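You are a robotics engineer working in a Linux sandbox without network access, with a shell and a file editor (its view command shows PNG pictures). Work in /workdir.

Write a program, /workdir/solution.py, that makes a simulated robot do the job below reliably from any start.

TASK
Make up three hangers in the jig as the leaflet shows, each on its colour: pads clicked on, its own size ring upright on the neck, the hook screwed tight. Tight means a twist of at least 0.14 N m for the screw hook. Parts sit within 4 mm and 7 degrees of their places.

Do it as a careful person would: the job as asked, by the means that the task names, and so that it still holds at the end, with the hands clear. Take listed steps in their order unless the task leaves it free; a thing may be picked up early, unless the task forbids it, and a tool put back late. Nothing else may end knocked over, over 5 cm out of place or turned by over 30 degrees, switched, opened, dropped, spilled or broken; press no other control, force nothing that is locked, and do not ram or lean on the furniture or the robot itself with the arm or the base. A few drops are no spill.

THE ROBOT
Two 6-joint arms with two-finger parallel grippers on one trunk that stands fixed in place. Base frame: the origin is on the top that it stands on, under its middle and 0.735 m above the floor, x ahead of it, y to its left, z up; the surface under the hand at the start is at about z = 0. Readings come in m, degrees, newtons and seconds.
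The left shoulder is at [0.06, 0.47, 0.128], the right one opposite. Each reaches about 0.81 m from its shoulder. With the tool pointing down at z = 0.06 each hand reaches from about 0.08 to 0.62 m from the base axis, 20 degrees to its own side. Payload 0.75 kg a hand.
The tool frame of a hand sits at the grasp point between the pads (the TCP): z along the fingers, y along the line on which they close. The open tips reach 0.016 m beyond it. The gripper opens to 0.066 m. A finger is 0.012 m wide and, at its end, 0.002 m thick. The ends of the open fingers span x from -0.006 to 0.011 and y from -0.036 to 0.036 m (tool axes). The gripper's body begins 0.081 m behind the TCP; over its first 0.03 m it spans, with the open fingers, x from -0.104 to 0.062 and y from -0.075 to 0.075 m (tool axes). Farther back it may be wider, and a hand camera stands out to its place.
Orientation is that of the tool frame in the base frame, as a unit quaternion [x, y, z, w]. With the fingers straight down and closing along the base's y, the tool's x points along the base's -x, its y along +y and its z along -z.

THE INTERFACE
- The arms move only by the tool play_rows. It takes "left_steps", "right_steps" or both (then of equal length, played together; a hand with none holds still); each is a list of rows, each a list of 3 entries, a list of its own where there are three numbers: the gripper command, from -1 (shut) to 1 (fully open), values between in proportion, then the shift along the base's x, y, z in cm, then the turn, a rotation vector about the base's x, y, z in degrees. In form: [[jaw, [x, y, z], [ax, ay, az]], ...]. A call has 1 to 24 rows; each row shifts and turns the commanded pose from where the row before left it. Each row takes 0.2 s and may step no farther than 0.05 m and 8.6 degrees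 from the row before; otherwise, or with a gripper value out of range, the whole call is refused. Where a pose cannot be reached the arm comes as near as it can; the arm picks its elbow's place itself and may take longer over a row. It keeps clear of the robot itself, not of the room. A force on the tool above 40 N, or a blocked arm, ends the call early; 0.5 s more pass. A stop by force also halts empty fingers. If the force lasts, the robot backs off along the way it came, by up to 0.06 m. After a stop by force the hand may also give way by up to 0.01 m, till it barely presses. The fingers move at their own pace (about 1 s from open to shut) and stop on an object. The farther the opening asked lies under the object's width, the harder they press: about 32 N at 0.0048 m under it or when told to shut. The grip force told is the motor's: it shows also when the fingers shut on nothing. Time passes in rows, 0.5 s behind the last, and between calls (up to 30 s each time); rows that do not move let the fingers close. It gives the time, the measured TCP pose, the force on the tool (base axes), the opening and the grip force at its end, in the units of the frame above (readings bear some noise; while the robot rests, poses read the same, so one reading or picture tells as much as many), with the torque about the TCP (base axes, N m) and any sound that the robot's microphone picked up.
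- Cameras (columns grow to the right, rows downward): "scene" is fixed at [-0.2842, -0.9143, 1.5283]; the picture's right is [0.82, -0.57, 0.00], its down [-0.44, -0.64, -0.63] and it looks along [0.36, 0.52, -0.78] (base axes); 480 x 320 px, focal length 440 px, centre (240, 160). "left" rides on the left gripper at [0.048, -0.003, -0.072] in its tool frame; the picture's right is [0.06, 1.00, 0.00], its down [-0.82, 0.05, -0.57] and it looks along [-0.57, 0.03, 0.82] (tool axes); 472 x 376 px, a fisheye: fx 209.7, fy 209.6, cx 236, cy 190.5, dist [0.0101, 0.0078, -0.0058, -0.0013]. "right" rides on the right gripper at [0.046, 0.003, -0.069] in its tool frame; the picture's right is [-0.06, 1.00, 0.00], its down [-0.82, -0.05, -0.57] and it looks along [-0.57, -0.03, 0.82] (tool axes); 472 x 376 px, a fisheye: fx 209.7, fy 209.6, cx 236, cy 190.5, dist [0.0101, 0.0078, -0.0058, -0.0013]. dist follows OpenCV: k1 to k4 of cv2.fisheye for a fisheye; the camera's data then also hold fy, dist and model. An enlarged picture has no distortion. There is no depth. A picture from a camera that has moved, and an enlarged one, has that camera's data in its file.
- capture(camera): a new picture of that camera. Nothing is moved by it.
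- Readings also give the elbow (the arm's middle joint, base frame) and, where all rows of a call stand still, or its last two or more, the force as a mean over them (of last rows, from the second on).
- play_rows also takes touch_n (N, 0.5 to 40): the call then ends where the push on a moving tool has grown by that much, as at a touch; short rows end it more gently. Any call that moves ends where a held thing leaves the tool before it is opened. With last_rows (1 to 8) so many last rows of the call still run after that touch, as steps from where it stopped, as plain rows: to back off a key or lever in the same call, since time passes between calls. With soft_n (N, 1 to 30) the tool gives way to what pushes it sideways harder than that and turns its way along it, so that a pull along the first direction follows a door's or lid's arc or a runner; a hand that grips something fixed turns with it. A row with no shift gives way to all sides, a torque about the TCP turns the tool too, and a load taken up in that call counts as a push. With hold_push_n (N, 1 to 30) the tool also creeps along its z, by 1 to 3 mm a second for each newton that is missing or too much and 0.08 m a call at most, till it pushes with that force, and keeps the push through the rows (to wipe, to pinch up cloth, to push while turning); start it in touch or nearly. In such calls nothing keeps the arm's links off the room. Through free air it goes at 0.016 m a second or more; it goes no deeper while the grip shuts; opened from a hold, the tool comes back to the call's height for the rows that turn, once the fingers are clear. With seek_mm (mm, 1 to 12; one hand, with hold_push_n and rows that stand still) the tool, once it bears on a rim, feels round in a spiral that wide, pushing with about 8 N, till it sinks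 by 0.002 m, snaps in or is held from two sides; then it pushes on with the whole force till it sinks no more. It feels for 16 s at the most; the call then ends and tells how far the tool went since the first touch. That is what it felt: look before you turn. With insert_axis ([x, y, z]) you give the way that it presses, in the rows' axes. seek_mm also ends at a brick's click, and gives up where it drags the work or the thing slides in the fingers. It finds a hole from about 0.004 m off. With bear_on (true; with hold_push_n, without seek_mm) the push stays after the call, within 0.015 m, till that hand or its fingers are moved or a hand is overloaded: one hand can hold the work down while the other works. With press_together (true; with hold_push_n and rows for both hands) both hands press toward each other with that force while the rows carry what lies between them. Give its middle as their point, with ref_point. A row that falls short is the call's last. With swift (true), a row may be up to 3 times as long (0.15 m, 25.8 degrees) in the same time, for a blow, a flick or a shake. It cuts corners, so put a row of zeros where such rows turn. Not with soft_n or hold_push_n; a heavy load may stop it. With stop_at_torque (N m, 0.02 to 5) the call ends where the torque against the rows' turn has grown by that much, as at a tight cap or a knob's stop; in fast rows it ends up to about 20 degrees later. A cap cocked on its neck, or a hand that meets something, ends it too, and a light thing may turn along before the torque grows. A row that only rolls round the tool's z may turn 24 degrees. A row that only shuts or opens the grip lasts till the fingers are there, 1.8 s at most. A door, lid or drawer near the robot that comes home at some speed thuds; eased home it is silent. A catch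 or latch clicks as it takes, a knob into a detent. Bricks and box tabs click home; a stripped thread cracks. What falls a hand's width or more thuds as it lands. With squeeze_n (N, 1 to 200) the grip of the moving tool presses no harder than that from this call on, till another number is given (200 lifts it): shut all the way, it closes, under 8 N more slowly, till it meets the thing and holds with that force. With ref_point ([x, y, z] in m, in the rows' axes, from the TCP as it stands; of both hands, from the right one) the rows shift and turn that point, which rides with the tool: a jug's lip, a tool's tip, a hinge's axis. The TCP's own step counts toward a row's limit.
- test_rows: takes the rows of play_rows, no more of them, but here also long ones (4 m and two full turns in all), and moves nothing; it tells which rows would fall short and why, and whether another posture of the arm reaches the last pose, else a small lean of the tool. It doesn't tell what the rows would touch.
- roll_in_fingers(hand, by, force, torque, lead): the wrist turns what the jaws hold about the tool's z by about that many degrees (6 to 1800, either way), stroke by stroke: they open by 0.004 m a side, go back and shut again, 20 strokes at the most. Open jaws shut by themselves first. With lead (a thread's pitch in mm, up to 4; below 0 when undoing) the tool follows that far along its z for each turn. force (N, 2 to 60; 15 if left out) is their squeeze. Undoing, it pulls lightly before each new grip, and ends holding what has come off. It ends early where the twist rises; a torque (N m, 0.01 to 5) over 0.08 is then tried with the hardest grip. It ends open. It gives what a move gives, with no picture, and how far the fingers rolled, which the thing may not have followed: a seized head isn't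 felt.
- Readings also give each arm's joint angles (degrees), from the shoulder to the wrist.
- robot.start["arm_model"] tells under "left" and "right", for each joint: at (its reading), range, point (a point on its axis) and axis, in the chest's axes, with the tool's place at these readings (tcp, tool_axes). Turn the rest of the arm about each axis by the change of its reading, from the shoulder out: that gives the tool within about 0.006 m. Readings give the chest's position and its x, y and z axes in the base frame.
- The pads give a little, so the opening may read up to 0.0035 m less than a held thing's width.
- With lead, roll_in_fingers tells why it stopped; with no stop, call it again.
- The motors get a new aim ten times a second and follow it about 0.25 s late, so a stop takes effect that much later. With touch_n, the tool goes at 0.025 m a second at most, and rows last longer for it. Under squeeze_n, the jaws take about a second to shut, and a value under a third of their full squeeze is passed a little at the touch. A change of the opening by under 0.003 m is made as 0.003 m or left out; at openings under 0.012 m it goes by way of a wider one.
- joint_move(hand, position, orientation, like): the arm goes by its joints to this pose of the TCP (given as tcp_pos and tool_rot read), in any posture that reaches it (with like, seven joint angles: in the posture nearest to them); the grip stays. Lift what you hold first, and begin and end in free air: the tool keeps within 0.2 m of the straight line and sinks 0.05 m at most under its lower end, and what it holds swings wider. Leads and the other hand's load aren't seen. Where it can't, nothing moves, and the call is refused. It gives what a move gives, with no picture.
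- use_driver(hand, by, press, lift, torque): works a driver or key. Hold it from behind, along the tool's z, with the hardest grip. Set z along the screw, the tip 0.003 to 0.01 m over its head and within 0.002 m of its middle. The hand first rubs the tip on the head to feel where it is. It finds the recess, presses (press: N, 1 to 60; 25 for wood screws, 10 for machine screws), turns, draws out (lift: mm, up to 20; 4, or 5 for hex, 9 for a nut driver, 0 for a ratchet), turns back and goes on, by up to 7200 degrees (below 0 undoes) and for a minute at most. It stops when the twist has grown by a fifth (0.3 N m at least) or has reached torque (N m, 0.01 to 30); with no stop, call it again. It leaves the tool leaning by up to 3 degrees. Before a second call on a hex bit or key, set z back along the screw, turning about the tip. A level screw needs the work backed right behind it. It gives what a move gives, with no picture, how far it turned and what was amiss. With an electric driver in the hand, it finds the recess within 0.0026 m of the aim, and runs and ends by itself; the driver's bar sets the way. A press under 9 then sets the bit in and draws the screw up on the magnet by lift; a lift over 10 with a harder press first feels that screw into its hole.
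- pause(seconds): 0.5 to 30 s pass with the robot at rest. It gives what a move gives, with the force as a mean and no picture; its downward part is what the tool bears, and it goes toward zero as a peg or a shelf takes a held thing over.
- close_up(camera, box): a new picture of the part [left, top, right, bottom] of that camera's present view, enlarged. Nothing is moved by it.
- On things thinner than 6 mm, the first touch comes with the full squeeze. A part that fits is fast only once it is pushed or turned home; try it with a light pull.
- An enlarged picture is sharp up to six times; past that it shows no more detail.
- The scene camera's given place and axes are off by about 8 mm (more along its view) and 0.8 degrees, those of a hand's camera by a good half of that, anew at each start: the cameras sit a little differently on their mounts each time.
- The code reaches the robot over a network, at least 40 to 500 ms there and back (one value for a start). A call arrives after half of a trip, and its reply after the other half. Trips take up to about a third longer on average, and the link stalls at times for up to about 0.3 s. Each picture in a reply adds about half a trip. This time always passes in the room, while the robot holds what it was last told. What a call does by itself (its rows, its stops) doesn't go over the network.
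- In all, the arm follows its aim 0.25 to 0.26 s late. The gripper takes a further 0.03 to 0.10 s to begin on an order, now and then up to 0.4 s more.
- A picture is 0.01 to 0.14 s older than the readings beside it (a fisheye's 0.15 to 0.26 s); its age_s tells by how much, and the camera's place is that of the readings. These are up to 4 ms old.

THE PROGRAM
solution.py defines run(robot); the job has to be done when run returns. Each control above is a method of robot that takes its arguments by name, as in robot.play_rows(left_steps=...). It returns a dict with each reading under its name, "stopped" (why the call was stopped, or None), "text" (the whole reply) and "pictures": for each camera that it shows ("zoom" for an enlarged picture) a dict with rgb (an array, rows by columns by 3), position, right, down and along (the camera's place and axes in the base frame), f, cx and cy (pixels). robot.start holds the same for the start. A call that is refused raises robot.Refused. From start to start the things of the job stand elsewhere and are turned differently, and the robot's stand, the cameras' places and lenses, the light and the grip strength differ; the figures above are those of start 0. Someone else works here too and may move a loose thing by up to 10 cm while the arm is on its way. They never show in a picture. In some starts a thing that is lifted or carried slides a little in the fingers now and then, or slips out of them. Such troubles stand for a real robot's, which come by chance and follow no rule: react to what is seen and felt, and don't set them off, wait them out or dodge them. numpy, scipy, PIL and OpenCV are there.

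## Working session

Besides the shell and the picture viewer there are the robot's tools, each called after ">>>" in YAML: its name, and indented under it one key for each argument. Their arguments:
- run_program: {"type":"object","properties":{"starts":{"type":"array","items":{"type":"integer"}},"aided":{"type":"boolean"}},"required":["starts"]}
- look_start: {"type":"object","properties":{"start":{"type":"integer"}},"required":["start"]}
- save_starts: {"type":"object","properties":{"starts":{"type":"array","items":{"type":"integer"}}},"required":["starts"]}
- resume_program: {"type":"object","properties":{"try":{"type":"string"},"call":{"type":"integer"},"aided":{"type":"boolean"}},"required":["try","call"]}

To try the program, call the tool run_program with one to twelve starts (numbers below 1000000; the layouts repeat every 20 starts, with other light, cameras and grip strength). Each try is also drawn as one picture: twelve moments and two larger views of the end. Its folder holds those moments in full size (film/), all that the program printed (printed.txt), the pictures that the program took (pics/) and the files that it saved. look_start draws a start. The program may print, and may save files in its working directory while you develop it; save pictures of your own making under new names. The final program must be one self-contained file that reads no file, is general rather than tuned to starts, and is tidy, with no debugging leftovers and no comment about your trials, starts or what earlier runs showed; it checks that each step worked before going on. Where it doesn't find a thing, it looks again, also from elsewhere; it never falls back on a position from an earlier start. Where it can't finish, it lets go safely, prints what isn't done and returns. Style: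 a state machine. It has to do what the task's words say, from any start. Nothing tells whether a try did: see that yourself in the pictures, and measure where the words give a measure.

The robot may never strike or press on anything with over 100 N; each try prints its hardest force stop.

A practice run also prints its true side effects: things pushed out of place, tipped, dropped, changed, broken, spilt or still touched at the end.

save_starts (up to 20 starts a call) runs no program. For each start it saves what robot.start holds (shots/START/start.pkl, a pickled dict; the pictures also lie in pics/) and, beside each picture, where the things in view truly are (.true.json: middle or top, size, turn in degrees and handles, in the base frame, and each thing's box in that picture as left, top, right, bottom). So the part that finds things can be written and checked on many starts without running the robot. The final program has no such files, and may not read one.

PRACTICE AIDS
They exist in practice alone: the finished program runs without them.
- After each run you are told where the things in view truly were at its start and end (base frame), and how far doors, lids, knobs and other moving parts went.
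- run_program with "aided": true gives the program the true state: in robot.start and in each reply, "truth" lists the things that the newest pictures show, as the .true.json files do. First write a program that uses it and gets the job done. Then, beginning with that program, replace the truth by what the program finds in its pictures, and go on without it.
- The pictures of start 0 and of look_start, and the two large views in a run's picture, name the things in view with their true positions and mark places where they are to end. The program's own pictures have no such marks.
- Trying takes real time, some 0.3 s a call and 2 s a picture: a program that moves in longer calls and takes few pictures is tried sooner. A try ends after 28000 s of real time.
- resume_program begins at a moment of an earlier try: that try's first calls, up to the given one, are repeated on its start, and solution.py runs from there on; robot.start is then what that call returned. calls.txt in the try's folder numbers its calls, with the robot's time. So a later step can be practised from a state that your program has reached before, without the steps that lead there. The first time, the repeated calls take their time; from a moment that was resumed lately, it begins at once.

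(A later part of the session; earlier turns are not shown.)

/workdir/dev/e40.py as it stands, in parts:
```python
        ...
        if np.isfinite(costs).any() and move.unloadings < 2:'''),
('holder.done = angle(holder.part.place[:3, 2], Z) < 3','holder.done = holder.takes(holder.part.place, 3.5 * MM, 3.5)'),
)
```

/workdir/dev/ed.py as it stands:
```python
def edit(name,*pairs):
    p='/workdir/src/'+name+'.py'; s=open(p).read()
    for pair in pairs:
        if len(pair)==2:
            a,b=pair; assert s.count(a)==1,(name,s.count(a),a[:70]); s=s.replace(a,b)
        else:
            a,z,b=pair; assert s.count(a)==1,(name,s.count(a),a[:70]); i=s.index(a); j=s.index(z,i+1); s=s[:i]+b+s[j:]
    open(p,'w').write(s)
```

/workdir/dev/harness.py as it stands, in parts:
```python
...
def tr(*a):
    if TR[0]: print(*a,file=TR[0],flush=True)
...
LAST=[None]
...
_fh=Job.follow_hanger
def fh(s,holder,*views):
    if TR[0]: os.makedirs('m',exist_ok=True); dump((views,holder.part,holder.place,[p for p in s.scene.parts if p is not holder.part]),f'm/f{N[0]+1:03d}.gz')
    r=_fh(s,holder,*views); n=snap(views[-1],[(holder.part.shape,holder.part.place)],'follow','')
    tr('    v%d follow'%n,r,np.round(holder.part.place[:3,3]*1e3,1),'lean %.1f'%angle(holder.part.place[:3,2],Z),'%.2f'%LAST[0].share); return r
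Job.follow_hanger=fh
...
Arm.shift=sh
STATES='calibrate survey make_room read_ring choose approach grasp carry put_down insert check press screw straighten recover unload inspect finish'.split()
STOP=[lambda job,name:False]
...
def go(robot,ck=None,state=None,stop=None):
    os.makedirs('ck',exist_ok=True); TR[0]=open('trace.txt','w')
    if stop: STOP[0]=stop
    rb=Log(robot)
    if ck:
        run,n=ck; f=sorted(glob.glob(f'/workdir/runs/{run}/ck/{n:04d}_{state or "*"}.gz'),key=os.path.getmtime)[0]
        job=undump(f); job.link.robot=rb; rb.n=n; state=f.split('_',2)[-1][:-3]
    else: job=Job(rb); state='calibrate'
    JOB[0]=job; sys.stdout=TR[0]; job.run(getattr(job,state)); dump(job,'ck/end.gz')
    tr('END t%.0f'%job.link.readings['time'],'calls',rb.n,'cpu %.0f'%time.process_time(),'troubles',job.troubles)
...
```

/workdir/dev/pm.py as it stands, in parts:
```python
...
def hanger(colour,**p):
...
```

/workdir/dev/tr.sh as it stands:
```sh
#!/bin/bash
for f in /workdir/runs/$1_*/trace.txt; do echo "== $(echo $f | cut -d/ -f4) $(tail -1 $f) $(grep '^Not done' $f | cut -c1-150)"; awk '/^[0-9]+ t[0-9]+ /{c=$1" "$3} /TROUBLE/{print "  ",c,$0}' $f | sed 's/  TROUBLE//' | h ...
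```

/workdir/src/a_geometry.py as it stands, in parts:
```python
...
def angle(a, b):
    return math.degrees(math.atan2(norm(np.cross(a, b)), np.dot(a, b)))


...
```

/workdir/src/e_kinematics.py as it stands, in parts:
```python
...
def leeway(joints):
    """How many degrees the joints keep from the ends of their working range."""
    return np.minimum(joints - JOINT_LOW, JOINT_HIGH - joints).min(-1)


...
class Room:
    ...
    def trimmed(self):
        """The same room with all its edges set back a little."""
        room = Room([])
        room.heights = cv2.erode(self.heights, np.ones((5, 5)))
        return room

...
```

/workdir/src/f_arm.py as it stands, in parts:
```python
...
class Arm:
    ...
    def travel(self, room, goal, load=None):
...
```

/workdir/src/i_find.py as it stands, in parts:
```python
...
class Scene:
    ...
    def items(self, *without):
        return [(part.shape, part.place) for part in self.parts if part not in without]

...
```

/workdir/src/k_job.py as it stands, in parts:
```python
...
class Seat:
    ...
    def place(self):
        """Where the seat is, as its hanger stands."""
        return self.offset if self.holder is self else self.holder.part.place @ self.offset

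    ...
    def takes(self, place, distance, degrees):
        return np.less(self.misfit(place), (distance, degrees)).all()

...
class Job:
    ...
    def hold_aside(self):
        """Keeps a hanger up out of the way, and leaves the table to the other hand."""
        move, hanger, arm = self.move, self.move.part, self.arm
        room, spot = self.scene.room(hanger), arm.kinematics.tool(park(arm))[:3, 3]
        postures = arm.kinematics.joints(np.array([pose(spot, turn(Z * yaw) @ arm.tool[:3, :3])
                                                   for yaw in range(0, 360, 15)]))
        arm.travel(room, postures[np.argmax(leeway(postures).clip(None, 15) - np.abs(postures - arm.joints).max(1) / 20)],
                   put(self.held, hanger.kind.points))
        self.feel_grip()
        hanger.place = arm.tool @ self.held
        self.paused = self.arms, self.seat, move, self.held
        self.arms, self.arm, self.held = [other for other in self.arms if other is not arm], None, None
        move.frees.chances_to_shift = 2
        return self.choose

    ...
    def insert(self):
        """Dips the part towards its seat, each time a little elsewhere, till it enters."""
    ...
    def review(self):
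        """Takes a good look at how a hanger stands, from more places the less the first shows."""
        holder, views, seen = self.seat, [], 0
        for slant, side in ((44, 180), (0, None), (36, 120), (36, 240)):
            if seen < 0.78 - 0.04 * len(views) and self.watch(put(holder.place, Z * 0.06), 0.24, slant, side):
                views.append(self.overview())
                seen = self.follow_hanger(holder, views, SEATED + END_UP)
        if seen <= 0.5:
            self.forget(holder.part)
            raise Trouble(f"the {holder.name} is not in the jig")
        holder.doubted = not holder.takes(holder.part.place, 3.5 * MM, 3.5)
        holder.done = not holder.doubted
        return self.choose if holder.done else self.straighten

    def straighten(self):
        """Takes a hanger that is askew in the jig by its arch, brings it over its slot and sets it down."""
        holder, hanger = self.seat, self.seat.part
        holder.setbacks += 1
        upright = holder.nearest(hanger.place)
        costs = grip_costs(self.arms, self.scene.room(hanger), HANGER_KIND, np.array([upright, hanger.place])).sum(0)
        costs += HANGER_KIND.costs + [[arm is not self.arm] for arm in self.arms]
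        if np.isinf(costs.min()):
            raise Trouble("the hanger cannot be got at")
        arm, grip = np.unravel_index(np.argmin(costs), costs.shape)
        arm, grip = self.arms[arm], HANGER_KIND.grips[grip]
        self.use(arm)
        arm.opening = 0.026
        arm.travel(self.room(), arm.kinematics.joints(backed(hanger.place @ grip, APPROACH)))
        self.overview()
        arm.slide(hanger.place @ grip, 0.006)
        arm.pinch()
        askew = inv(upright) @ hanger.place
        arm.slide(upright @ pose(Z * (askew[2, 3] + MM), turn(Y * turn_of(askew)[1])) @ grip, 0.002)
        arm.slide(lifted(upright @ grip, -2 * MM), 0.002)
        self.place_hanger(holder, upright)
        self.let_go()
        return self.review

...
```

```bash
cd /workdir; cat src/f_arm.py src/h_kinds.py
```

```text
from e_kinematics import *  # DEV


# ---------------------------------------------------------------------------------------------
# One arm: moving, gripping and looking
# ---------------------------------------------------------------------------------------------

WIDE = 0.066
JOINT = np.eye(6)
CHANCE = np.random.default_rng(0)


def sag(joints):
    """By how many degrees the joints would hang under their aims if they had no friction."""
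    return np.array([0, 2.35 * norm(links(joints)[1][:2]), 0.45, 0, 0.1, 0])


def stiction(joints):
    """How many degrees an aim has to lead before its joint follows."""
    return np.array([0.08, 1.65 * norm(links(joints)[1][:2]), 0.42, 0.12, 0.25, 0.18])


class Trouble(Exception):
    """A step did not go as planned."""


class Link:
    """Passes calls on to the robot, and keeps its newest readings and what it has heard."""

    def __init__(self, robot):
        self.robot = robot
        self.readings = robot.start
        self.sounds = []

    def call(self, control, **arguments):
        try:
            reply = getattr(self.robot, control)(**arguments)
        except self.robot.Refused as refusal:
            raise Trouble(f"{control} was refused: {refusal}") from None
        if "time" in reply:
            self.readings = reply
            self.sounds += [line for line in reply["text"].splitlines() if line.startswith("heard")]
        return reply

    def heard(self, sound):
        return any(sound in line for line in self.sounds)


class Arm:
    def __init__(self, link, side):
        self.link, self.side = link, side
        self.signs = np.array([-1, 1, 1, -1, 1, -1]) if side == "left" else np.ones(6)
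        self.kinematics = Kinematics(pose(SHOULDERS[side]))
        self.lens = View(link.readings["pictures"][side])
        self.mount = inv(self.read_pose()) @ self.lens.frame
        self.aim = self.neutral
        self.opening = WIDE
        self.view = None

    def reading(self, name):
        return self.link.readings[f"{self.side}_{name}"]

    def read_pose(self):
        return pose(self.reading("tcp_pos"), Rotation.from_quat(self.reading("tool_rot")).as_matrix())

    @property
    def joints(self):
        """The joint readings, made finer by the reading of the tool's pose."""
        joints = np.delete(self.reading("joint angles"), 2) * self.signs
        tool = links(joints)[2]
        weights = np.array([1e4] * 3 + [1e3] * 3)
        slopes = 100 * differences(tool, links(joints + np.eye(6) / 100)[2]) * weights
        miss = differences(tool, pose(-SHOULDERS[self.side]) @ self.read_pose()) * weights
        return joints + np.linalg.solve(slopes @ slopes.T + np.eye(6) * 1100, slopes @ miss)

    @property
    def neutral(self):
        """The aim under which no joint tends to move."""
        joints = self.joints
        return joints - sag(joints)

    @property
    def tool(self):
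        return self.kinematics.tool(self.joints)

    @property
    def width(self):
        return self.reading("grip_width")

    # Moving

    def anchor(self):
        """In free air, gives the robot its aim outright, since stops, pushes and long ways shift the aim."""
        aim = self.neutral
        told = links(aim)[2]
        with contextlib.suppress(Trouble):
            self.link.call("joint_move", hand=self.side, position=(told[:3, 3] + SHOULDERS[self.side]).tolist(),
                           orientation=Rotation.from_matrix(told[:3, :3]).as_quat().tolist(),
                           like=np.insert(aim * self.signs, 2, 0).tolist())
            self.aim = aim

    def play(self, aims, **options):
        """Plays one row for each aim. Tells whether they all ran."""
        jaw = float(np.clip(2 * self.opening / WIDE - 1, -1, 1))
        for first in range(0, len(aims), 24):
            batch = np.array([self.aim, *aims[first:first + 24]])
            told = links(batch)[2]
            rows = [[jaw, (100 * (b - a)[:3, 3]).tolist(), turn_of(b[:3, :3] @ a[:3, :3].T).tolist()]
                    for a, b in zip(told, told[1:])]
            reply = self.link.call("play_rows", **{f"{self.side}_steps": rows}, **options)
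            self.aim = batch[-1]
            if reply["stopped"] or "out of reach" in reply["text"]:
                self.aim = self.neutral
                return False
        return True

    def aims_along(self, path, stride):
        """Aims that draw the joints along a path in spite of their sag and friction."""
        aims, before = [], self.joints
        pull = (self.aim - self.neutral) / stiction(before)
        for joints in path:
            change = joints - before
            pull = pull + (np.sign(change) - pull) * np.clip((np.abs(change) - 0.02) / 0.08, 0, 1)
            last, before = (aims or [self.aim])[-1], joints
            for count in itertools.count(1):
                steps = np.linspace(last, joints - sag(joints) + pull * stiction(joints), count + 1)
                told = links(steps)[2]
                moves = differences(told[:-1], told[1:])
                if (np.linalg.norm(moves[:, :3], axis=1).max() < stride
                        and np.linalg.norm(moves[:, 3:], axis=1).max() < math.radians(8.3)):
                    break
            aims += list(steps[1:])
        return aims

    def follow(self, path, stride=0.04, rest=1, **options):
        """Moves through joint angles. Tells whether it ran to the end."""
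        aims = self.aims_along(path, stride)
        return self.play(aims + aims[-1:] * rest, **options)

    def line(self, start, goal, step=0.012):
        distance, degrees = gap(start, goal)
        count = max(1, math.ceil(distance / step), math.ceil(degrees / 6))
        return self.kinematics.joints(np.array([blend(start, goal, k / count) for k in range(1, count + 1)]))

    def slide(self, goal, step=0.012, **options):
        """Moves the tool along a straight line. Tells whether it ran to the end."""
        path = self.line(self.tool, goal, step)
        if leeway(path).min() < min(-4, leeway(self.joints) - 1):
            raise Trouble("the way is out of reach")
        return self.follow(path, **options)

    def drift(self, goal):
        """How far to the side the tool is apt to stray on its way down from a goal that it has just slid to."""
        outward = unit((goal - self.kinematics.shoulder)[:3, 3] * (X + Y))
        return 0.6 * (self.tool - goal)[:3, 3] * (X + Y) + 0.5 * MM * outward

    def shift(self, way, **options):
        """Moves the aim by a vector of the world, leaving the joints to trail as they do."""
        told = links(self.aim)[2]
        way = self.kinematics.shoulder[:3, :3].T @ way
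        count = math.ceil(norm(way) / (4 * MM))
        return self.play([solve(pose(way * k / count) @ told) for k in range(1, count + 1)], **options)

    def clear(self, room, joints, opening, margin, under=None, load=None, girth=0.04):
        """Which postures are in range and keep the arm, the hand and its load off things."""
        elbow, wrist, _ = links(joints + np.degrees(self.kinematics.values[6:12]))
        tools = self.kinematics.tool(joints)
        crook = hinge(2, joints[..., 0]) @ hinge(1, joints[..., 1]) @ (UPPER_ARM * Z)
        limb = np.stack([crook] + [elbow + share * (wrist - elbow) for share in (0, 0.4, 0.6, 0.8, 1)], -2)
        limb = np.concatenate([put(self.kinematics.shoulder, limb),
                               (tools[..., :3, 3] - 0.16 * tools[..., :3, 2])[..., None, :]], -2)
        clear = (limb[..., 2] - room.level(limb, girth)).min(-1) > girth
        clear &= room.admits(tools, opening, margin, under)
        return clear if load is None else clear & (room.headroom(tools, load, margin) > margin)

    def route(self, room, start, goal, load=None):
        """A clear path between two postures, by way of raised or random ones where need be."""
        opening, ends = max(self.opening, self.width), np.array([start, goal])
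        tools = self.kinematics.tool(ends)
        astray = ends.mean(0) + CHANCE.uniform(-1, 1, (120, 6)) * (np.ptp(ends, axis=0) / 2 + (15, 30, 30, 15, 25, 0))
        stops = np.vstack([*(self.kinematics.joints(lifted(tools, rise)) for rise in (0.02, 0.05, 0.1, 0.16)),
                           *(ends - JOINT[1] * up for up in (5, 12, 22, 38)),
                           astray[(leeway(astray) > 8) & self.clear(room, astray, opening, 0.05, 0.1)][:30]])
        stops = np.vstack([ends, stops[leeway(stops) > min(leeway(ends).min(), 0)]])

        def passable(a, b, margin, girth):
            path = np.linspace(stops[a], stops[b], 2 + int(np.abs(stops[b] - stops[a]).max() / 1.5))
            way = np.min(np.linalg.norm(self.kinematics.tool(path)[:, None, :3, 3] - tools[:, :3, 3], axis=2)
                         + np.abs(path[:, None] - ends).max(2) * MM, axis=1)
            midway, throughout = path[way > max(2.5 * margin, 0.008)], path[way > 0.008]
            return (self.clear(room, midway, opening, margin, None, load, girth).all()
                    and self.clear(room, throughout, opening, min(margin, 0.003), None, load, 0.65 * girth).all())

        for margin, girth in ((0.035, 0.04), (0.02, 0.04), (0.008, 0.04), (0.003, 0.03), (0, 0.02)):
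            lengths, passed = np.linalg.norm(stops[:, None] - stops, axis=2) + 15, set()
            while True:
                onward, nodes = dijkstra(lengths, indices=1, return_predecessors=True)[1], [0]
                if onward[0] < 0:
                    break
                while nodes[-1] != 1:
                    nodes.append(onward[nodes[-1]])
                for a, b in set(zip(nodes, nodes[1:])) - passed:
                    if not passable(a, b, margin, girth):
                        lengths[a, b] = lengths[b, a] = np.inf
                        break
                    passed.add((a, b))
                else:
                    return stops[nodes[1:]]
        return None

    def travel(self, room, goal, load=None):
        self.anchor()
        path = self.route(room, self.joints, goal, load)
        if path is None:
            raise Trouble("there is no clear way")
        if not self.follow(path, rest=2):
            raise Trouble("the arm was stopped on its way")
        self.anchor()

    def grip(self, opening, **options):
        self.opening = opening
        self.play([self.aim] * 2, **options)
        return self.width

    def pinch(self):
        """Shuts the fingers on a thing, and keeps them centred at full squeeze."""
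        self.grip(max(self.grip(0) - 5.2 * MM, 0))

    def twist(self, degrees, torque, advance):
        """Rolls the tool clockwise by up to so many degrees, and moves it on along its axis as it does.

        Tells whether it met that torque.
        """
        def bearing():
            return -np.dot(self.reading("wrist_torque"), self.read_pose()[:3, 2])

        end, slowly = self.joints[5] + degrees, False
        for _ in range(40):
            left = (JOINT_HIGH[5] + 4 if slowly else end) - self.joints[5]
            if left < 4 or bearing() >= torque:
                break
            if slowly:
                self.play([self.aim + JOINT[5] * 4])
            else:
                goal = self.kinematics.joints(backed(self.tool, -advance * left / 180))
                goal[5] = self.joints[5] + left
                self.follow([self.joints + (goal - self.joints) / 8, goal], rest=0, stop_at_torque=0.15)
                slowly = "torque" in (self.link.readings["stopped"] or "")
        met = bearing() >= torque
        if slowly:
            self.play([self.aim - JOINT[5] * 6])
        return met

    def withdraw(self, room):
        """Draws the hand back and up, if it is among things."""
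        for _ in range(3):
            path = self.line(self.tool, lifted(backed(self.tool, 0.015), 0.015))
            if room.admits(self.tool, max(self.opening, self.width), 0.02) or leeway(path).min() < -4:
                break
            self.follow(path)

    # Looking

    def look(self, points=None, least=60):
        """A picture, enlarged round the points if there are any."""
        if points is None:
            picture = self.link.call("capture", camera=self.side)["pictures"][self.side]
        else:
            lens = self.lens
            lens.frame = self.tool @ self.mount
            pixels = lens.pixels(points)
            half = min(max(np.ptp(pixels, axis=0).max() / 2 + 8, least / 2), 140)
            middle = np.clip((pixels.min(0) + pixels.max(0)) / 2, half, [lens.width - half, lens.height - half])
            box = [int(value) for value in (*(middle - half), *(middle + half))]
            picture = self.link.call("close_up", camera=self.side, box=box)["pictures"]["zoom"]
        view = View(picture)
        view.joints = self.joints
        view.fingers = fingers_at(self.width)
        self.pose_view(view)
        self.view = view if points is None else self.view
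        return view

    def viewpoint(self, room, spot, distance, slant=0, side=None):
        """The cost and the posture of a clear view of a spot, at a slant from above and from that side."""
        ways = np.array([(tilt, yaw, roll) for tilt in range(max(slant - 24, 0), slant + 25, 12)
                         for yaw in range(0, 360, 30 if tilt else 360) for roll in range(0, 360, 20)])
        cameras = np.tile(pose(spot), (len(ways), 1, 1))
        cameras[:, :3, :3] = hinge(2, ways[:, 1]) @ hinge(1, ways[:, 0]) @ hinge(2, ways[:, 2]) @ DOWNWARD
        joints = self.kinematics.joints(cameras @ pose(-Z * distance) @ spin(X * -22) @ inv(self.mount))
        costs = np.abs(ways[:, 0] - slant) / 10 + np.abs(joints - self.joints).max(1) / 150
        costs += 3 / (1 + leeway(joints).clip(0) / 2) + (0 if side is None else np.abs(wrap(ways[:, 1] - side)) / 30)
        costs[(leeway(joints) < 2) | ~self.clear(room, joints, WIDE, 0.02)] = np.inf
        return costs.min(), joints[np.argmin(costs)]

    def pose_view(self, view):
        """Sets a view where the newest knowledge of the arm has it."""
        view.tool = self.kinematics.tool(view.joints)
        view.frame = view.tool @ self.mount
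        view.screens = [(shape, inv(self.mount) @ place, 1.5 * MM) for shape, place in view.fingers]

    def find_mount(self):
        """Fits the fingers in the hand's own pictures, which tells how the camera sits on the hand."""
        views = []
        for opening in (0.02, 0.043, WIDE):
            self.grip(opening)
            whole = self.link.call("capture", camera=self.side)["pictures"][self.side]
            middle = self.link.call("close_up", camera=self.side, box=[126, 100, 346, 320])["pictures"]["zoom"]
            for picture in (whole, middle):
                views.append(View(picture))
                views[-1].frame, views[-1].fingers = self.mount, fingers_at(self.width)
        pivot = pose(self.mount[:3, 3])
        options = dict(parts=lambda view: [(shape, inv(pivot) @ place) for shape, place in view.fingers],
                       spread=np.array([0.004] * 3 + [0.4] * 3), only=lambda points: points[:, 2] > -0.0285, pitch=4)
        rough = Fit(views[::2], pivot=pivot, reaches=(28, 16, 8, 4), **options)
        fit = Fit(views, pivot=rough.pivot, reaches=(6, 4, 3), **options)
        if fit.share > 0.6:
            self.mount = pivot @ inv(fit.pivot) @ self.mount
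        return fit.share > 0.6

    def take_bearings(self, view, others=(), guesses=(np.eye(4),), least=0.6):
        """Fits the bench in a view, and learns from that where the tool is."""
        spread = np.minimum(self.kinematics.spread(view.joints), [0.008] * 3 + [3] * 3)
        blur = 3 * (spread[:3].max() / 0.25 + math.radians(spread[3:].max())) * view.focal[0]
        reaches = [reach for reach in (25, 12) if reach < 2 * blur] + [5, 3]
        best = None
        for guess in guesses:
            tool = view.tool @ guess
            view.frame = tool @ self.mount
            fit = Fit([view], [(BENCH, inv(tool))], tool, 3 * spread, reaches, others)
            if best is None or fit.share > best[0].share:
                best = fit, tidy(inv(fit.motion) @ tool)
            if fit.share > 0.75:
                break
        fit, tool = best
        found = fit.share > least and fit.count > 60 and gap(tool, view.tool)[0] < 4.5 * norm(spread[:3])
        if found:
            self.kinematics.learn(view.joints, tool, fit.doubt)
        self.pose_view(view)
        return found

    def overview(self, others):
        """A whole picture, set right by the bench in it even if the bench has shifted."""
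        view, known = self.look(), self.kinematics
        if not self.take_bearings(view, others):
            self.kinematics = known.loosened()
            if not self.take_bearings(view, others, least=0.72):
                self.kinematics = known
                self.pose_view(view)
        return view
from g_setup import *  # DEV


# ---------------------------------------------------------------------------------------------
# Kinds of parts: how they can lie, and how they can be held
# ---------------------------------------------------------------------------------------------

TIP = np.array([3.5, 0, 16]) * MM
TIPPINGS = [np.array([turn((a * step, b * step, 0)) for a in range(-2, 3) for b in range(-2, 3)])
            for step in (3, 3, 3, 3, 3, 3, 1, 0.5)]


def pinches(point, closing, leans, width, cost=0.0, depth=0.0, along=-Z):
    """Grips that close along a line through a point, the fingers leaning about that line.

    The fingertips go past the point by depth. Each grip is (tool pose, width, cost).
    """
    grips = []
    for side, lean in itertools.product((1, -1), leans):
        fingers = turn(closing * lean) @ along
        rotation = np.column_stack([np.cross(side * closing, fingers), side * closing, fingers])
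        grips.append((pose(np.multiply(point, MM) - rotation @ (TIP - Z * depth * MM), rotation), width * MM, cost))
    return grips


class Kind:
    """What parts of one sort have in common.

    rests lists how such a part can lie on a level top, as rotation vectors; the first two are steady.
    twins are the turns about its own z that leave it as good as it was; alike tells what they make of each grip.
    least_share is how much of its outline a picture has to show where it is thought to be.
    slack is by how many degrees it may seem askew on its seat; the tilt of a ring shows poorly.
    """

    def __init__(self, name, shapes, count, least_share, weight_at, rests, twins, grips):
        self.name, self.shapes, self.count, self.least_share = name, shapes, count, least_share
        self.slack = 15 if name == "ring" else 6.5
        self.middle = Z * weight_at * MM
        self.twins = np.array([spin(Z * yaw) for yaw in twins])
        self.grips, self.widths, self.costs = map(np.array, zip(*grips))
        flat = self.grips.reshape(-1, 16)
        self.alike = np.array([cKDTree(flat).query((twin @ self.grips).reshape(-1, 16))[1] for twin in self.twins])
        shape = next(iter(shapes.values()))
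        self.hull = Lump(np.vstack([lump.points for lump in shape.lumps])).points
        points = np.vstack([self.hull, shape.samples[:, :3]])
        self.points = points[np.unique(np.floor(points / (3 * MM)), axis=0, return_index=True)[1]]
        self.rests = [self.laid(turn(vector), np.zeros(3)) for vector in rests]

    def laid(self, rotation, spot):
        """The pose, so turned, that has its middle over a spot and its lowest point at that height."""
        return pose(spot - rotation @ self.middle * (X + Y) - Z * (self.hull @ rotation[2]).min(), rotation)

    def settled(self, place, room):
        """The pose into which the part tips from this one, on what stands below."""
        centre, rotation = put(place, self.middle), place[:3, :3]
        for tilts in TIPPINGS:
            spokes = (self.points - self.middle) @ np.swapaxes(tilts @ rotation, 1, 2)
            heights = (room.level(spokes + centre) - spokes[..., 2]).max(1)
            best = np.argmin(heights - 10 * MM * tilts[:, 2, 2])
            rotation = tilts[best] @ rotation
        return pose((*centre[:2], heights[best]), rotation) @ pose(-self.middle)


HANGER_KIND = Kind(
    "hanger", HANGERS, 3, 0.55, 33, [(0, 0, 0), (84, 0, 0)], (0, 180),
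    [*pinches((27, 0, 51), Y, range(-20, 41, 10), 11.7), *pinches((-27, 0, 51), Y, range(-40, 21, 10), 11.7),
     *pinches((60, 0, 27), Y, range(-40, 41, 10), 11.7, 5), *pinches((-60, 0, 27), Y, range(-40, 41, 10), 11.7, 5),
     *pinches((0, 0, 81), X, (*range(-75, -29, 15), *range(30, 76, 15)), 14.9, 4, depth=3)])
PAD_KIND = Kind(
    "pad", {ANY: PAD}, 6, 0.56, 10, [(0, 0, 0), (180, 0, 0), (90, 0, 0), (0, 90, 0)], (0, 180),
    [*pinches((0, 0, 4.5), Y, range(-50, 51, 10), 33.6), *pinches((0, 0, 8), Y, range(-50, 51, 10), 33.6, 1),
     *pinches((0, 0, 7), Y, (*range(-180, -59, 15), *range(60, 180, 15)), 33.6, 2, depth=2),
     *pinches((0, 0, 10), X, range(-180, 180, 15), 45, 3, depth=3)])
RING_KIND = Kind(
    "ring", RINGS, 3, 0.55, RING_TOP / 2, [(0, 0, 0), (90, 0, 0)], range(0, 360, 15),
    [grip for yaw in range(0, 180, 15) for grip in
     pinches((0, 0, RING_TOP / 2), turn(Z * yaw) @ Y, range(-180, 180, 15), 27, depth=2.5)])
HOOK_KIND = Kind(
    "hook", {ANY: HOOK}, 3, 0.39, 24, [(99, 0, 0), (-99, 0, 0)], (0, 180),
    [*(grip for yaw, (depth, cost) in itertools.product(range(-30, 31, 10), ((5, 0), (3, 2))) for grip in pinches(
        (0, 0, 1.5), turn(Z * yaw) @ X, (*range(-135, -44, 10), *range(45, 136, 10)), 20, cost + abs(yaw) / 20, depth)),
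     *pinches((0, 0, 15), X, (*range(-115, -44, 10), *range(45, 116, 10)), 2 * WIRE, 4, depth=3),
     *(grip for radial in hinge(1, -np.arange(-10, 191, 20)) @ X for grip in pinches(
         LOOP_RADIUS * radial + LOOP_AT * Z, radial, (*range(-130, -49, 10), *range(50, 131, 10)), 2 * WIRE, 5,
         depth=1.2, along=-np.cross(radial, Y)))])
KINDS = (HANGER_KIND, PAD_KIND, RING_KIND, HOOK_KIND)


class Part:
    def __init__(self, kind, colour, place):
        self.kind, self.colour, self.place = kind, colour, place
        self.shape = kind.shapes[colour]
        self.top_known = kind is not RING_KIND
        self.chances_to_shift = 0 if kind is HANGER_KIND else 2

    @property
    def centre(self):
        return put(self.place, self.kind.middle)
```

```bash
cd /workdir; cat src/i_find.py
```

```text
from h_kinds import *  # DEV


# ---------------------------------------------------------------------------------------------
# Hints of parts in a picture
# ---------------------------------------------------------------------------------------------

CELL = 1.25 * MM
WHY = [[(6, 9), (7.6, 4.2), (9.3, 9)], [(7.6, 4.2), (7.6, 0.4)]]
LETTERING = {
    YELLOW: [[(0.9, 6.5), (0.9, 7.8), (2.4, 8.7), (4, 7.8), (4, 6), (1, 2.5), (0.9, 0.8), (4.3, 0.8)], *WHY],
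    RED: [[(3.5, 0.4), (3.5, 9), (2.9, 9), (0.6, 2.5), (4.5, 2.5)], *WHY],
    BLUE: [[(4, 7.2), (4, 8), (2.5, 8.7), (0.9, 7.8), (0.9, 1.6), (2.5, 0.7), (4.1, 1.6), (4.1, 4.3), (2.8, 5),
            (0.9, 4.3)], *WHY]}


class Overhead:
    """What a view shows of the table round a spot, redrawn as seen from straight above."""

    SIZE = 360

    def __init__(self, view, spot, height):
        steps = (np.arange(self.SIZE) - self.SIZE / 2) * CELL
        self.points = np.stack(np.broadcast_arrays(spot[0] + steps, spot[1] + steps[:, None], height), -1)
        pixels = view.pixels(self.points)
        self.rgb = view.colours(pixels)
        self.clear = view.shows(pixels) & (np.linalg.norm((self.points - spot)[..., :2], axis=-1) < 0.2)

    def leave_out(self, hidden):
        """Blanks what a test of points finds hidden."""
        coarse = self.points[1::3, 1::3]
        blank = hidden(coarse.reshape(-1, 3)).reshape(coarse.shape[:2])
        self.clear &= ~blank.repeat(3, 0).repeat(3, 1)

    def matches(self, field, patterns, least, allowed=True):
        """Where a field of complex values agrees with one of the patterns: the spot and the pattern."""
        spectrum = np.fft.fft2((field * self.clear).astype(np.complex64))
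        scores = []
        for points, values in patterns:
            kernel = np.zeros(field.shape, np.complex64)
            np.add.at(kernel, tuple(np.rint(points / CELL).astype(int).T[::-1]), values / len(values))
            scores.append(np.fft.ifft2(spectrum * np.fft.fft2(kernel).conj()).real)
        best = np.max(scores, 0)
        peaks = np.argwhere((best == cv2.dilate(best, np.ones((21, 21)))) & (best > least) & self.clear & allowed)
        peaks = sorted(map(tuple, peaks), key=lambda peak: -best[peak])[:8]
        return [(self.points[peak], int(np.argmax([score[peak] for score in scores]))) for peak in peaks]

    def pads(self):
        """Pale patches of a pad's outline: their spots, each with the ways the pad may be turned."""
        yaws = range(0, 180, 15)
        patterns = [trace(pad_plan()[[*range(40), 0]], spin(Z * yaw)) for yaw in yaws]
        slopes = gradient(tint(self.rgb, PALE))
        red, _, blue = np.moveaxis(cv2.blur(self.rgb, (13, 13)), -1, 0)
        cream = (red > 0.95 * blue) & (red < 1.6 * blue) & (blue > 1.12 * np.median(blue[self.clear]))
        return [(spot, [turn(Z * yaws[n]) @ rest[:3, :3] for rest in PAD_KIND.rests])
                for spot, n in self.matches(blurred(-slopes / (np.abs(slopes) + 0.02), 1), patterns, 0.33, cream)]

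    def hooks(self):
        """Thin lines of a hook's form: their spots, each with the way the hook is turned."""
        turns = [turn(Z * yaw) @ rest[:3, :3] for rest in HOOK_KIND.rests for yaw in range(0, 360, 8)]
        patterns = []
        for rotation in turns:
            place = pose(rotation=rotation) @ pose(-HOOK_KIND.middle)
            lines = trace(np.vstack([-Z * STUB, wire_path()]), place), trace([(-10, 0, 1.5), (10, 0, 1.5)], place)
            points, rights = map(np.concatenate, zip(*lines))
            patterns.append((points, rights ** 2))
        shade = (100 * np.log((self.rgb[..., 2] + 22) / 22)).astype(np.uint8)
        slopes = gradient((shade - cv2.medianBlur(shade, 11).astype(np.float32)) / 100) ** 2
        field = blurred(slopes, 1.2) / (blurred(np.abs(slopes), 1.2).real + 0.003)
        return [(spot, [turns[n]]) for spot, n in self.matches(field, patterns, 0.44)]


def blurred(field, sigma):
    real, imaginary = (cv2.GaussianBlur(np.float32(part), (0, 0), sigma) for part in (field.real, field.imag))
    return real + 1j * imaginary


def gradient(image):
    image = cv2.GaussianBlur(image, (0, 0), 0.6)
    return (cv2.Sobel(image, cv2.CV_32F, 1, 0) + 1j * cv2.Sobel(image, cv2.CV_32F, 0, 1)) / 4


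def trace(corners, place):
    """Points along a line on a shape as seen from above, and the direction to the right of each."""
    flat = put(place, np.asarray(corners) * MM)[:, :2]
    points, rights = [], []
    for a, b in zip(flat, flat[1:]):
        count = math.ceil(norm(b - a) / CELL)
        points += list(np.linspace(a, b, count, endpoint=False))
        rights += [-1j * complex(*unit(b - a))] * count
    return np.array(points), np.array(rights)


def hanger_places(view, blob, ground):
    """The poses of a hanger whose ends are those of a patch of its colour."""
    flat = view.on_level(blob, np.median(ground.level(view.on_level(blob, 0.04))) + 14 * MM)
    along = flat @ np.linalg.svd(flat - flat.mean(0), full_matrices=False)[2][0]
    if not 0.2 < np.ptp(along) < 0.33:
        return []
    first, last = flat[along < along.min() + 8 * MM].mean(0), flat[along > along.max() - 8 * MM].mean(0)
    way = unit(last - first)
    middles = [(first + last) / 2] + [first + 0.136 * way, last - 0.136 * way] * int(np.ptp(along) < 0.265)
    upright, flat = (rest[:3, :3] for rest in HANGER_KIND.rests)
    return [pose(middle, turn(Z * heading(way)) @ rotation) @ pose(-Z * 14 * MM)
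            for middle in middles for rotation in (upright, flat, turn(Z * 180) @ flat)]


def hook_score(fit, scale):
    """How well the worst stretches of a hook show: by their rims, and as grey bands that stand out.

    The rim of polished wire mirrors what lies behind it, so that its edges alone tell too little.
    """
    outline = fit.outlines[0]
    height = outline.local[:, 2] / MM
    radius = np.where(height < 0, 3, WIRE)[:, None]
    steps = (np.linspace(-1, 1, 23) * (radius + 2.3) - radius) * MM * scale
    line = outline.pixels[:, None] + steps[..., None] * outline.across[:, None]
    rgb = np.mean([outline.view.colours(line + t * MM * scale * outline.along[:, None]) for t in (-0.3, 0, 0.3)], 0)
    shade = np.log(rgb.sum(2) + 30)
    sides, inner = np.stack([shade[:, :4], shade[:, -4:]], 1), shade[:, 7:-7]
    contrast = np.maximum(inner.max(1) - sides.mean(2).max(1), sides.mean(2).min(1) - inner.min(1))
    gleam = rgb[np.arange(len(rgb)), 7 + inner.argmax(1)]
    band = (contrast > 0.06 + np.ptp(sides, axis=2).min(1)) & (np.ptp(gleam, axis=1) < 0.15 * (gleam.sum(1) + 30))

    def shares(found, stretches):
        chosen = [(height > low) & (height < high) for low, high in stretches]
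        return sorted(found[rows].mean() for rows in chosen if rows.sum() > 6) or [0.0]

    return (0.65 * shares(fit.misses < max(0.9 * MM * scale, 1.5), ((-13, 32), (32, 80)))[0]
            + 0.35 * np.mean(shares(band, ((-11, -1), (6, 21), (23, 35), (35, 80)))[:2]))


def lettering_sense(view, ring):
    """1 where a view shows the ring's lettering upright, -1 where upside down, 0 where it cannot tell."""
    step = 0.25
    label = np.zeros((44, 48), np.float32)
    for stroke in LETTERING[ring.colour]:
        cv2.polylines(label, [np.int32((np.multiply(stroke, (1, -1)) + (0.9, 10.1)) / step)], False, 1, 6)
    label = cv2.GaussianBlur(label, (0, 0), 1.2)
    around = np.arange(0, 7.5, step / RING_RADIUS)
    outward = np.column_stack([np.cos(around), np.sin(around), 0 * around])
    heights = np.arange(RING_TOP - 0.8, 0.7, -step)
    wall = put(ring.place, (outward * RING_RADIUS + heights[:, None, None] * Z) * MM)
    pixels = view.pixels(wall)
    seen = (unit(view.frame[:3, 3] - wall) * (outward @ ring.place[:3, :3].T)).sum(-1) > 0.2
    seen &= view.shows(pixels) & ~view.screened(wall.reshape(-1, 3)).reshape(seen.shape)
    whole = cv2.matchTemplate(np.float32(seen), np.ones_like(label), cv2.TM_CCORR) > 0.92 * label.size
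    ink = np.float32(-tint(view.colours(pixels), ring.colour))
    up, down = ((cv2.matchTemplate(ink, np.ascontiguousarray(form), cv2.TM_CCOEFF_NORMED) * whole).max()
                for form in (label, label[::-1, ::-1]))
    return int(np.sign(up - down)) if max(up, down) > 0.6 and abs(up - down) > 0.12 else 0


# ---------------------------------------------------------------------------------------------
# What stands where
# ---------------------------------------------------------------------------------------------

class Scene:
    def __init__(self, arms):
        left, right = (arm.kinematics.shoulder[:3, 3] for arm in arms)
        base = pose((left + right) / 2 * (X + Y), turn(Z * (heading(left - right) - 90)))
        self.ground = Room([(BENCH, np.eye(4)), (SURROUNDINGS, np.eye(4)),
                            (STAND, base @ pose(-X * SHOULDERS["left"]))])
        self.inner_ground = self.ground.trimmed()
        self.parts = []

    def items(self, *without):
        return [(part.shape, part.place) for part in self.parts if part not in without]

    def room(self, *without):
        return Room(self.items(*without), self.ground)

    def lacks(self, kind, colour):
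        known = sum(part.kind is kind and part.colour == colour for part in self.parts)
        return known < kind.count / len(kind.shapes)

    def missing(self):
        return [(kind, colour) for kind in KINDS for colour in kind.shapes if self.lacks(kind, colour)]

    def hidden(self, view, points):
        """Which points lie behind or within things that are known."""
        hidden = view.screened(points)
        for shape, place in [(SURROUNDINGS, np.eye(4)), *self.items()]:
            back = inv(place)
            hidden |= shape.blocks(put(back, points), put(back, view.frame[:3, 3]), 2 * MM)
        return hidden

    def match(self, view, part, places, shift, tilt, reach, loose=False, axes=None):
        """Fits a part from each of the poses, and moves it to the best fit if that is good.

        shift (m) and tilt (degrees) are the doubt of the poses, in the given axes or the world's;
        reach (m) is the width of the search.
        A loose part is expected to be at rest on what stands below. A pad has the same outline
        either way up, so of its poses the one that accounts for more edges is preferred.
        """
        kind = part.kind
        scale = view.focal[0] / norm(put(places[0], kind.middle) - view.frame[:3, 3])
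        reaches = [max(reach * scale / 2 ** n, 3) for n in range(5) if n < 3 or reach * scale / 2 ** n > 2]
        spread = np.concatenate([np.broadcast_to(shift, 3), np.broadcast_to(tilt, 3)])
        near = [(other.shape, other.place) for other in self.parts
                if other is not part and norm(other.centre - places[0][:3, 3]) < 0.2]

        def fitted(place, reaches, pitch=5, spread=spread):
            pivot = pose(put(place, kind.middle), axes)
            fit = Fit([view], [(part.shape, inv(pivot) @ place)], pivot, spread, reaches, near, pitch=pitch)
            fit.place = tidy(fit.motion @ place)
            fit.score = fit.share if fit.count < 25 or kind is not HOOK_KIND else hook_score(fit, scale)
            fit.good = fit.score > kind.least_share and fit.count > 24
            fit.rank = fit.score + 0.3 * math.log(fit.count + 1) * (loose and kind is PAD_KIND and fit.good)
            return fit

        if len(places) > 3:
            rough = sorted((fitted(place, reaches[:3], 12) for place in places), key=lambda fit: -fit.rank)
            places, reaches = [fit.place for fit in rough[:3]], reaches[1:]
        fit = max((fitted(place, reaches) for place in places), key=lambda fit: fit.rank)
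        if loose and kind is not HANGER_KIND:
            places = [self.resting(view, kind, fit.place[:3, :3], put(fit.place, kind.middle), ground)
                      for ground in (self.ground, self.inner_ground)]
            level = np.array([2 * MM, 2 * MM, 0.15 * MM, 0.4, 0.4, 6])
            rested = max((fitted(place, reaches[-3:], spread=level) for place in places), key=lambda fit: fit.score)
            fit = rested if rested.score > fit.score - 0.08 else fit
        fit.view, fit.scale = view, scale
        if fit.good:
            part.place = fit.place
        return fit

    def resting(self, view, kind, rotation, spot, room):
        """The pose at rest of a part whose middle a view shows in line with a spot."""
        pixel = view.pixels(spot)
        place = kind.laid(rotation, spot * (X + Y) + Z * room.level(spot))
        for _ in range(2):
            centre = view.on_level(pixel, put(place, kind.middle)[2])
            place = kind.settled(pose(centre, rotation) @ pose(-kind.middle), room)
        return place

    def stands_out(self, fit):
        """Whether a fit holds on the edges that no known thing accounts for."""
        known = [Outline(fit.view, shape, place, pitch=2).pixels for shape, place in [(BENCH, np.eye(4)), *self.items()]]
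        new = cKDTree(np.vstack(known)).query(fit.outlines[0].pixels)[0] > 2.5 * MM * fit.scale
        return (fit.misses[new] < 1.5).sum() > 0.4 * (new.sum() + 1)

    def examine(self, arm, kind, colour, places, view=None):
        """Looks closely at what may be a part. If it is one, and a new one, takes it in and returns it."""
        part = Part(kind, colour, places[0])
        if not self.lacks(kind, colour) or self.hidden(view or arm.view, put(places[0], kind.points)).mean() > 0.35:
            return None
        view = view or arm.look(np.vstack([put(place, kind.hull) for place in places]))
        fit = self.match(view, part, places, 5 * MM, 8, 14 * MM if kind is HANGER_KIND else 6 * MM, True)
        if (not fit.good or self.hidden(view, put(part.place, kind.points)).mean() > 0.5
                or kind is PAD_KIND and not self.stands_out(fit)):
            return None
        self.parts.append(part)
        self.read_top(view, part)
        return part

    def read_top(self, view, part):
        if not part.top_known:
            sense = lettering_sense(view, part)
            part.top_known = sense != 0
            if sense < 0:
                part.place = part.place @ about(part.kind.middle, turn(X * 180))

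    def paint_of(self, view, colour, bridge):
        """The patches of a colour that nothing known accounts for, joined over gaps of so many pixels."""
        mask = painted(cv2.GaussianBlur(view.rgb.astype(np.float32), (0, 0), 0.8), colour)
        pixels = np.argwhere(mask)[:, ::-1]
        on_plate = np.abs(view.on_level(pixels, PLATE_TOP * MM) / MM - X * PATCHES[colour] * PITCH)
        known = self.hidden(view, view.on_level(pixels, 0)) | (on_plate[:, :2] < (23, 48)).all(1)
        mask[tuple(pixels[known | ~view.shows(pixels)].T[::-1])] = False
        joined = blobs(cv2.dilate(np.uint8(mask), np.ones((bridge, bridge))), 1)
        patches = [blob[mask[blob[:, 1], blob[:, 0]]] for blob in joined]
        return sorted((patch for patch in patches if len(patch) > 40), key=len, reverse=True)

    def search(self, arm, spot, heights):
        """Looks, from where the arm is, for the missing parts round a spot, at about these heights."""
        whole = arm.overview(self.items())
        for colour in PATCHES:
            for bridge in (5, 31):
                for blob in self.paint_of(whole, colour, bridge)[:2] * self.lacks(HANGER_KIND, colour):
                    places = hanger_places(whole, blob, self.ground)
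                    if places:
                        self.examine(arm, HANGER_KIND, colour, places, whole)
        room = self.room()
        turns = [np.eye(3)] + [turn(Z * yaw) @ turn(X * 90) for yaw in range(0, 180, 30)]
        for colour in PATCHES:
            for blob in self.paint_of(whole, colour, 3) * self.lacks(RING_KIND, colour):
                flat = whole.on_level(blob, 15 * MM)
                middle = (flat.min(0) + flat.max(0)) / 2
                if 18 * MM < np.ptp(flat, axis=0).max() < 45 * MM and norm(middle - spot) < 0.24:
                    places = [self.resting(whole, RING_KIND, rotation, middle, room) for rotation in turns]
                    tilted = [about(put(places[0], RING_KIND.middle), turn(turn(Z * yaw) @ X * 33)) @ places[0]
                              for yaw in range(0, 360, 60)]
                    self.examine(arm, RING_KIND, colour, places + tilted)
        if self.lacks(PAD_KIND, ANY) or self.lacks(HOOK_KIND, ANY):
            for view, height in itertools.product((arm.look(spot[None], 260), whole), heights):
                overhead = Overhead(view, spot, height)
                for kind, hints in ((PAD_KIND, overhead.pads), (HOOK_KIND, overhead.hooks)):
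                    if self.lacks(kind, ANY):
                        overhead.leave_out(lambda points: self.hidden(view, points))
                        for middle, turns in hints():
                            self.examine(arm, kind, ANY, [self.resting(view, kind, r, middle, room) for r in turns])
            self.search_sockets(arm, whole, spot)

    def search_sockets(self, arm, view, spot):
        """A hook that stands in a socket hides the socket's wooden top."""
        for x, y in SOCKETS:
            top = np.array([x, y, SOCKET_TOP]) * MM
            rim = top + circle(6.5, 0, 12) * MM
            pixels = view.pixels(rim)
            if norm(top - spot) < 0.2 and view.shows(pixels).all() and not self.hidden(view, rim).any():
                red, _, blue = view.colours(pixels[None])[0].T
                if np.median(red / (blue + 1)) < 1.7:
                    self.examine(arm, HOOK_KIND, ANY, [pose(top, turn(Z * yaw)) for yaw in range(0, 360, 20)])
```

```bash
cd /workdir/dev; cat > /tmp/e.py <<'E'
from ed import edit
edit('k_job',('''        holder.doubted = not holder.takes(holder.part.place, 3.5 * MM, 3.5)
        holder.done = not holder.doubted
        return self.choose if holder.done else self.straighten
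''','''        holder.done = holder.takes(holder.part.place, 3.5 * MM, 3.5)
        holder.doubted, holder.setbacks = not holder.done, 0 if holder.done else holder.setbacks + 1
        return self.straighten if 0 < holder.setbacks < 8 else self.choose
'''),('''        holder.setbacks += 1
        upright =''','''        upright ='''),
('''        arm.travel(room, postures[np.argmax(leeway(postures).clip(None, 15) - np.abs(postures - arm.joints).max(1) / 20)],
                   put(self.held, hanger.kind.points))
''','''        merits = leeway(postures).clip(None, 15) - np.abs(postures - arm.joints).max(1) / 20
        arm.travel(room, postures[np.argmax(merits)], put(self.held, hanger.kind.points))
'''))
s=open('harness.py').read()
s=s.replace('''def fh(s,holder,*views):''','''def fh(s,holder,views,*a):''').replace('''r=_fh(s,holder,*views); n=''','''r=_fh(s,holder,views,*a); n=''')
s=s.replace("""    tr('    v%d follow'%n,r,np.round(holder.part.place[:3,3]*1e3,1),'lean %.1f'%angle(holder.part.place[:3,2],Z),'%.2f'%LAST[0].share); return r""","""    tr('    v%d follow %.2f'%(n,r),np.round(holder.part.place[:3,3]*1e3,1),'lean %.1f'%angle(holder.part.place[:3,2],Z)); return r""")
s=s.replace('screw straighten recover','screw review hold_aside resume straighten recover')
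s=s.replace("""state=f.split('_',2)[-1][:-3]
""","""state=os.path.basename(f)[5:-3]
        for k,v in dict(holders=[x for x in job.seats if x.holder is x],paused=None,inspected=False).items(): job.__dict__.setdefault(k,v)
        for x in job.seats: x.__dict__.setdefault('doubted',False)
        if job.scene and 'inner_ground' not in job.scene.__dict__: job.scene.inner_ground=job.scene.ground.trimmed()
        if job.move: job.move.__dict__.setdefault('frees',None)
""")
open('harness.py','w').write(s)
E
PYTHONPATH=. python3 /tmp/e.py; awk 'length>120{print FILENAME": "FNR}' ../src/*.py; grep -n "^[0-9]* t" ../runs/042_start67/trace.txt | awk '$1+0>0' | sed -n '55,110p' | cut -d: -f2 | tr '\n' ';'; ls ../runs/042_start67/ck | tr '\n' ' '
```

```text
../src/d_parts.py: 43
../src/d_parts.py: 47
../src/i_find.py: 238
../src/j_plan.py: 53
332 t476 check;334 t476 choose;334 t476 approach;342 t488 grasp;348 t496 carry;352 t507 insert;361 t517 check;363 t517 press;377 t544 check;379 t544 choose;379 t544 approach;387 t557 grasp;393 t566 carry;397 t575 insert;406 t585 check;408 t585 press;419 t603 check;421 t603 choose;421 t603 approach;426 t609 grasp;432 t618 carry;435 t624 insert;444 t634 check;446 t634 press;457 t650 check;459 t650 choose;459 t650 approach;464 t658 grasp;470 t666 carry;473 t673 insert;482 t682 check;484 t682 press;495 t699 check;497 t699 choose;497 t699 read_ring;503 t707 choose;503 t707 approach;508 t714 grasp;514 t722 carry;517 t730 insert;531 t745 check;533 t745 choose;533 t745 read_ring;539 t754 choose;539 t754 approach;544 t759 grasp;550 t768 carry;553 t775 insert;567 t791 check;569 t791 choose;569 t791 approach;574 t800 grasp;580 t808 carry;583 t816 insert;633 t870 check;635 t870 choose;0052_survey.gz 0121_choose.gz 0121_make_room.gz 0137_insert.gz 0144_check.gz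 0145_choose.gz 0159_insert.gz 0166_check.gz 0167_choose.gz 0180_insert.gz 0187_check.gz 0188_choose.gz 0205_put_down.gz 0210_choose.gz 0218_survey.gz 0225_choose.gz 0225_make_room.gz 0231_choose.gz 0246_insert.gz 0255_check.gz 0257_press.gz 0268_check.gz 0270_choose.gz 0287_put_down.gz 0292_choose.gz 0310_insert.gz 0319_check.gz 0321_press.gz 0332_check.gz 0334_choose.gz 0352_insert.gz 0361_check.gz 0363_press.gz 0377_check.gz 0379_choose.gz 0397_insert.gz 0406_check.gz 0408_press.gz 0419_check.gz 0421_choose.gz 0435_insert.gz 0444_check.gz 0446_press.gz 0457_check.gz 0459_choose.gz 0473_insert.gz 0482_check.gz 0484_press.gz 0495_check.gz 0497_choose.gz 0497_read_ring.gz 0503_choose.gz 0517_insert.gz 0531_check.gz 0533_choose.gz 0533_read_ring.gz 0539_choose.gz 0553_insert.gz 0567_check.gz 0569_choose.gz 0583_insert.gz 0633_check.gz 0635_choose.gz 0646_recover.gz 0647_survey.gz 0654_choose.gz 0654_make_room.gz 0669_insert.gz 0676_check.gz 0678_screw.gz 0771_check.gz 0773_straighten.gz 0787_check.gz 0801_recover.gz 0802_check.gz 0802_choose.gz 0804_straighten.gz 0815_check.gz 0817_recover.gz 0819_check.gz 0819_choose.gz 0821_recover.gz 0822_check.gz 0822_choose.gz 0824_recover.gz 0825_choose.gz 0844_insert.gz 0857_check.gz 0859_recover.gz 0861_choose.gz 0875_insert.gz 0882_check.gz 0884_screw.gz 0979_check.gz 0981_choose.gz 0995_put_down.gz 1000_choose.gz 1016_insert.gz 1101_check.gz 1103_screw.gz 1201_check.gz 1203_choose.gz 1203_inspect.gz 1218_check.gz 1218_choose.gz 1219_straighten.gz 1231_check.gz 1232_choose.gz 1232_inspect.gz 1247_check.gz 1247_choose.gz 1248_straighten.gz 1259_check.gz 1260_choose.gz 1260_inspect.gz 1275_check.gz 1275_choose.gz 1276_straighten.gz 1288_check.gz 1289_choose.gz 1289_finish.gz 1289_inspect.gz end.gz 
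```

```bash
cd /workdir; dev/tr.sh 042 | head -60; ls runs/042_start66/ck | tail -30 | tr '\n' ' '
```

```text
== 042_start60 END t2292 calls 1372 cpu 121 troubles 3 
   1153 choose  there is no way to fetch the hook of the yellow hanger
   1175 carry  the grip does not suit the goal
   1212 insert  the hook is not in the fingers
== 042_start61 END t1939 calls 1085 cpu 62 troubles 2 
   574 grasp  the hook is not in the fingers
   896 grasp  the hook is not in the fingers
== 042_start62 END t1430 calls 1029 cpu 61 troubles 0 
== 042_start63 END t1558 calls 1096 cpu 66 troubles 0 
== 042_start66 END t1844 calls 1145 cpu 111 troubles 10 Not done: hook of the yellow hanger
   639 insert  the hook is not in the fingers
   864 check  the hook of the red hanger is not where it was put
   1089 choose  there is no way to fetch the hook of the yellow hanger
   1097 choose  there is no way to fetch the hook of the yellow hanger
   1105 choose  there is no way to fetch the hook of the yellow hanger
   1113 choose  there is no way to fetch the hook of the yellow hanger
   1121 choose  there is no way to fetch the hook of the yellow hanger
   1129 choose  there is no way to fetch the hook of the yellow hanger
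   1137 choose  there is no way to fetch the hook of the yellow hanger
   1145 choose  there is no way to fetch the hook of the yellow hanger
== 042_start67 END t2009 calls 1293 cpu 83 troubles 6 Not done: hook of the blue hanger
   641 grasp  the hook is not in the fingers
   787 check  the hook of the blue hanger is off by 6.7 mm and 3 degrees
   815 check  the hook of the blue hanger is off by 7.7 mm and 2 degrees
   819 check  the hook of the blue hanger is off by 11.7 mm and 20 degrees
   822 check  the hook of the blue hanger is off by 6.6 mm and 1 degrees
   857 check  the hook of the red hanger is off by 4.9 mm and 22 degrees
== 042_start68 END t1951 calls 1034 cpu 59 troubles 0 
== 042_start71 END t2168 calls 1352 cpu 103 troubles 6 Not done: left pad of the yellow hanger
   321 carry  the arm was stopped on its way
   660 choose  there is no way to fetch the left pad of the yellow hanger
   685 choose  there is no way to fetch the left pad of the yellow hanger
   761 choose  there is no way to fetch the left pad of the yellow hanger
   770 choose  there is no way to fetch the left pad of the yellow hanger
   1198 carry  the arm was stopped on its way
== 042_start72 END t1817 calls 1086 cpu 66 troubles 0 
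== 042_start73 END t1540 calls 1024 cpu 61 troubles 0 
1089_recover.gz 1090_survey.gz 1097_choose.gz 1097_make_room.gz 1097_recover.gz 1098_survey.gz 1105_choose.gz 1105_make_room.gz 1105_recover.gz 1106_survey.gz 1113_choose.gz 1113_make_room.gz 1113_recover.gz 1114_survey.gz 1121_choose.gz 1121_make_room.gz 1121_recover.gz 1122_survey.gz 1129_choose.gz 1129_make_room.gz 1129_recover.gz 1130_survey.gz 1137_choose.gz 1137_make_room.gz 1137_recover.gz 1138_survey.gz 1145_choose.gz 1145_make_room.gz 1145_recover.gz end.gz 
```

```bash
cd /workdir; cat > solution.py <<'E'
import sys; sys.path.insert(0,'/workdir/dev')
from harness import *
def run(robot): go(robot,ck=('042_start67',771),state='check',stop=lambda job,name:job.troubles>=5 or job.link.robot.n>900)
E
```

```text
(no output)
```

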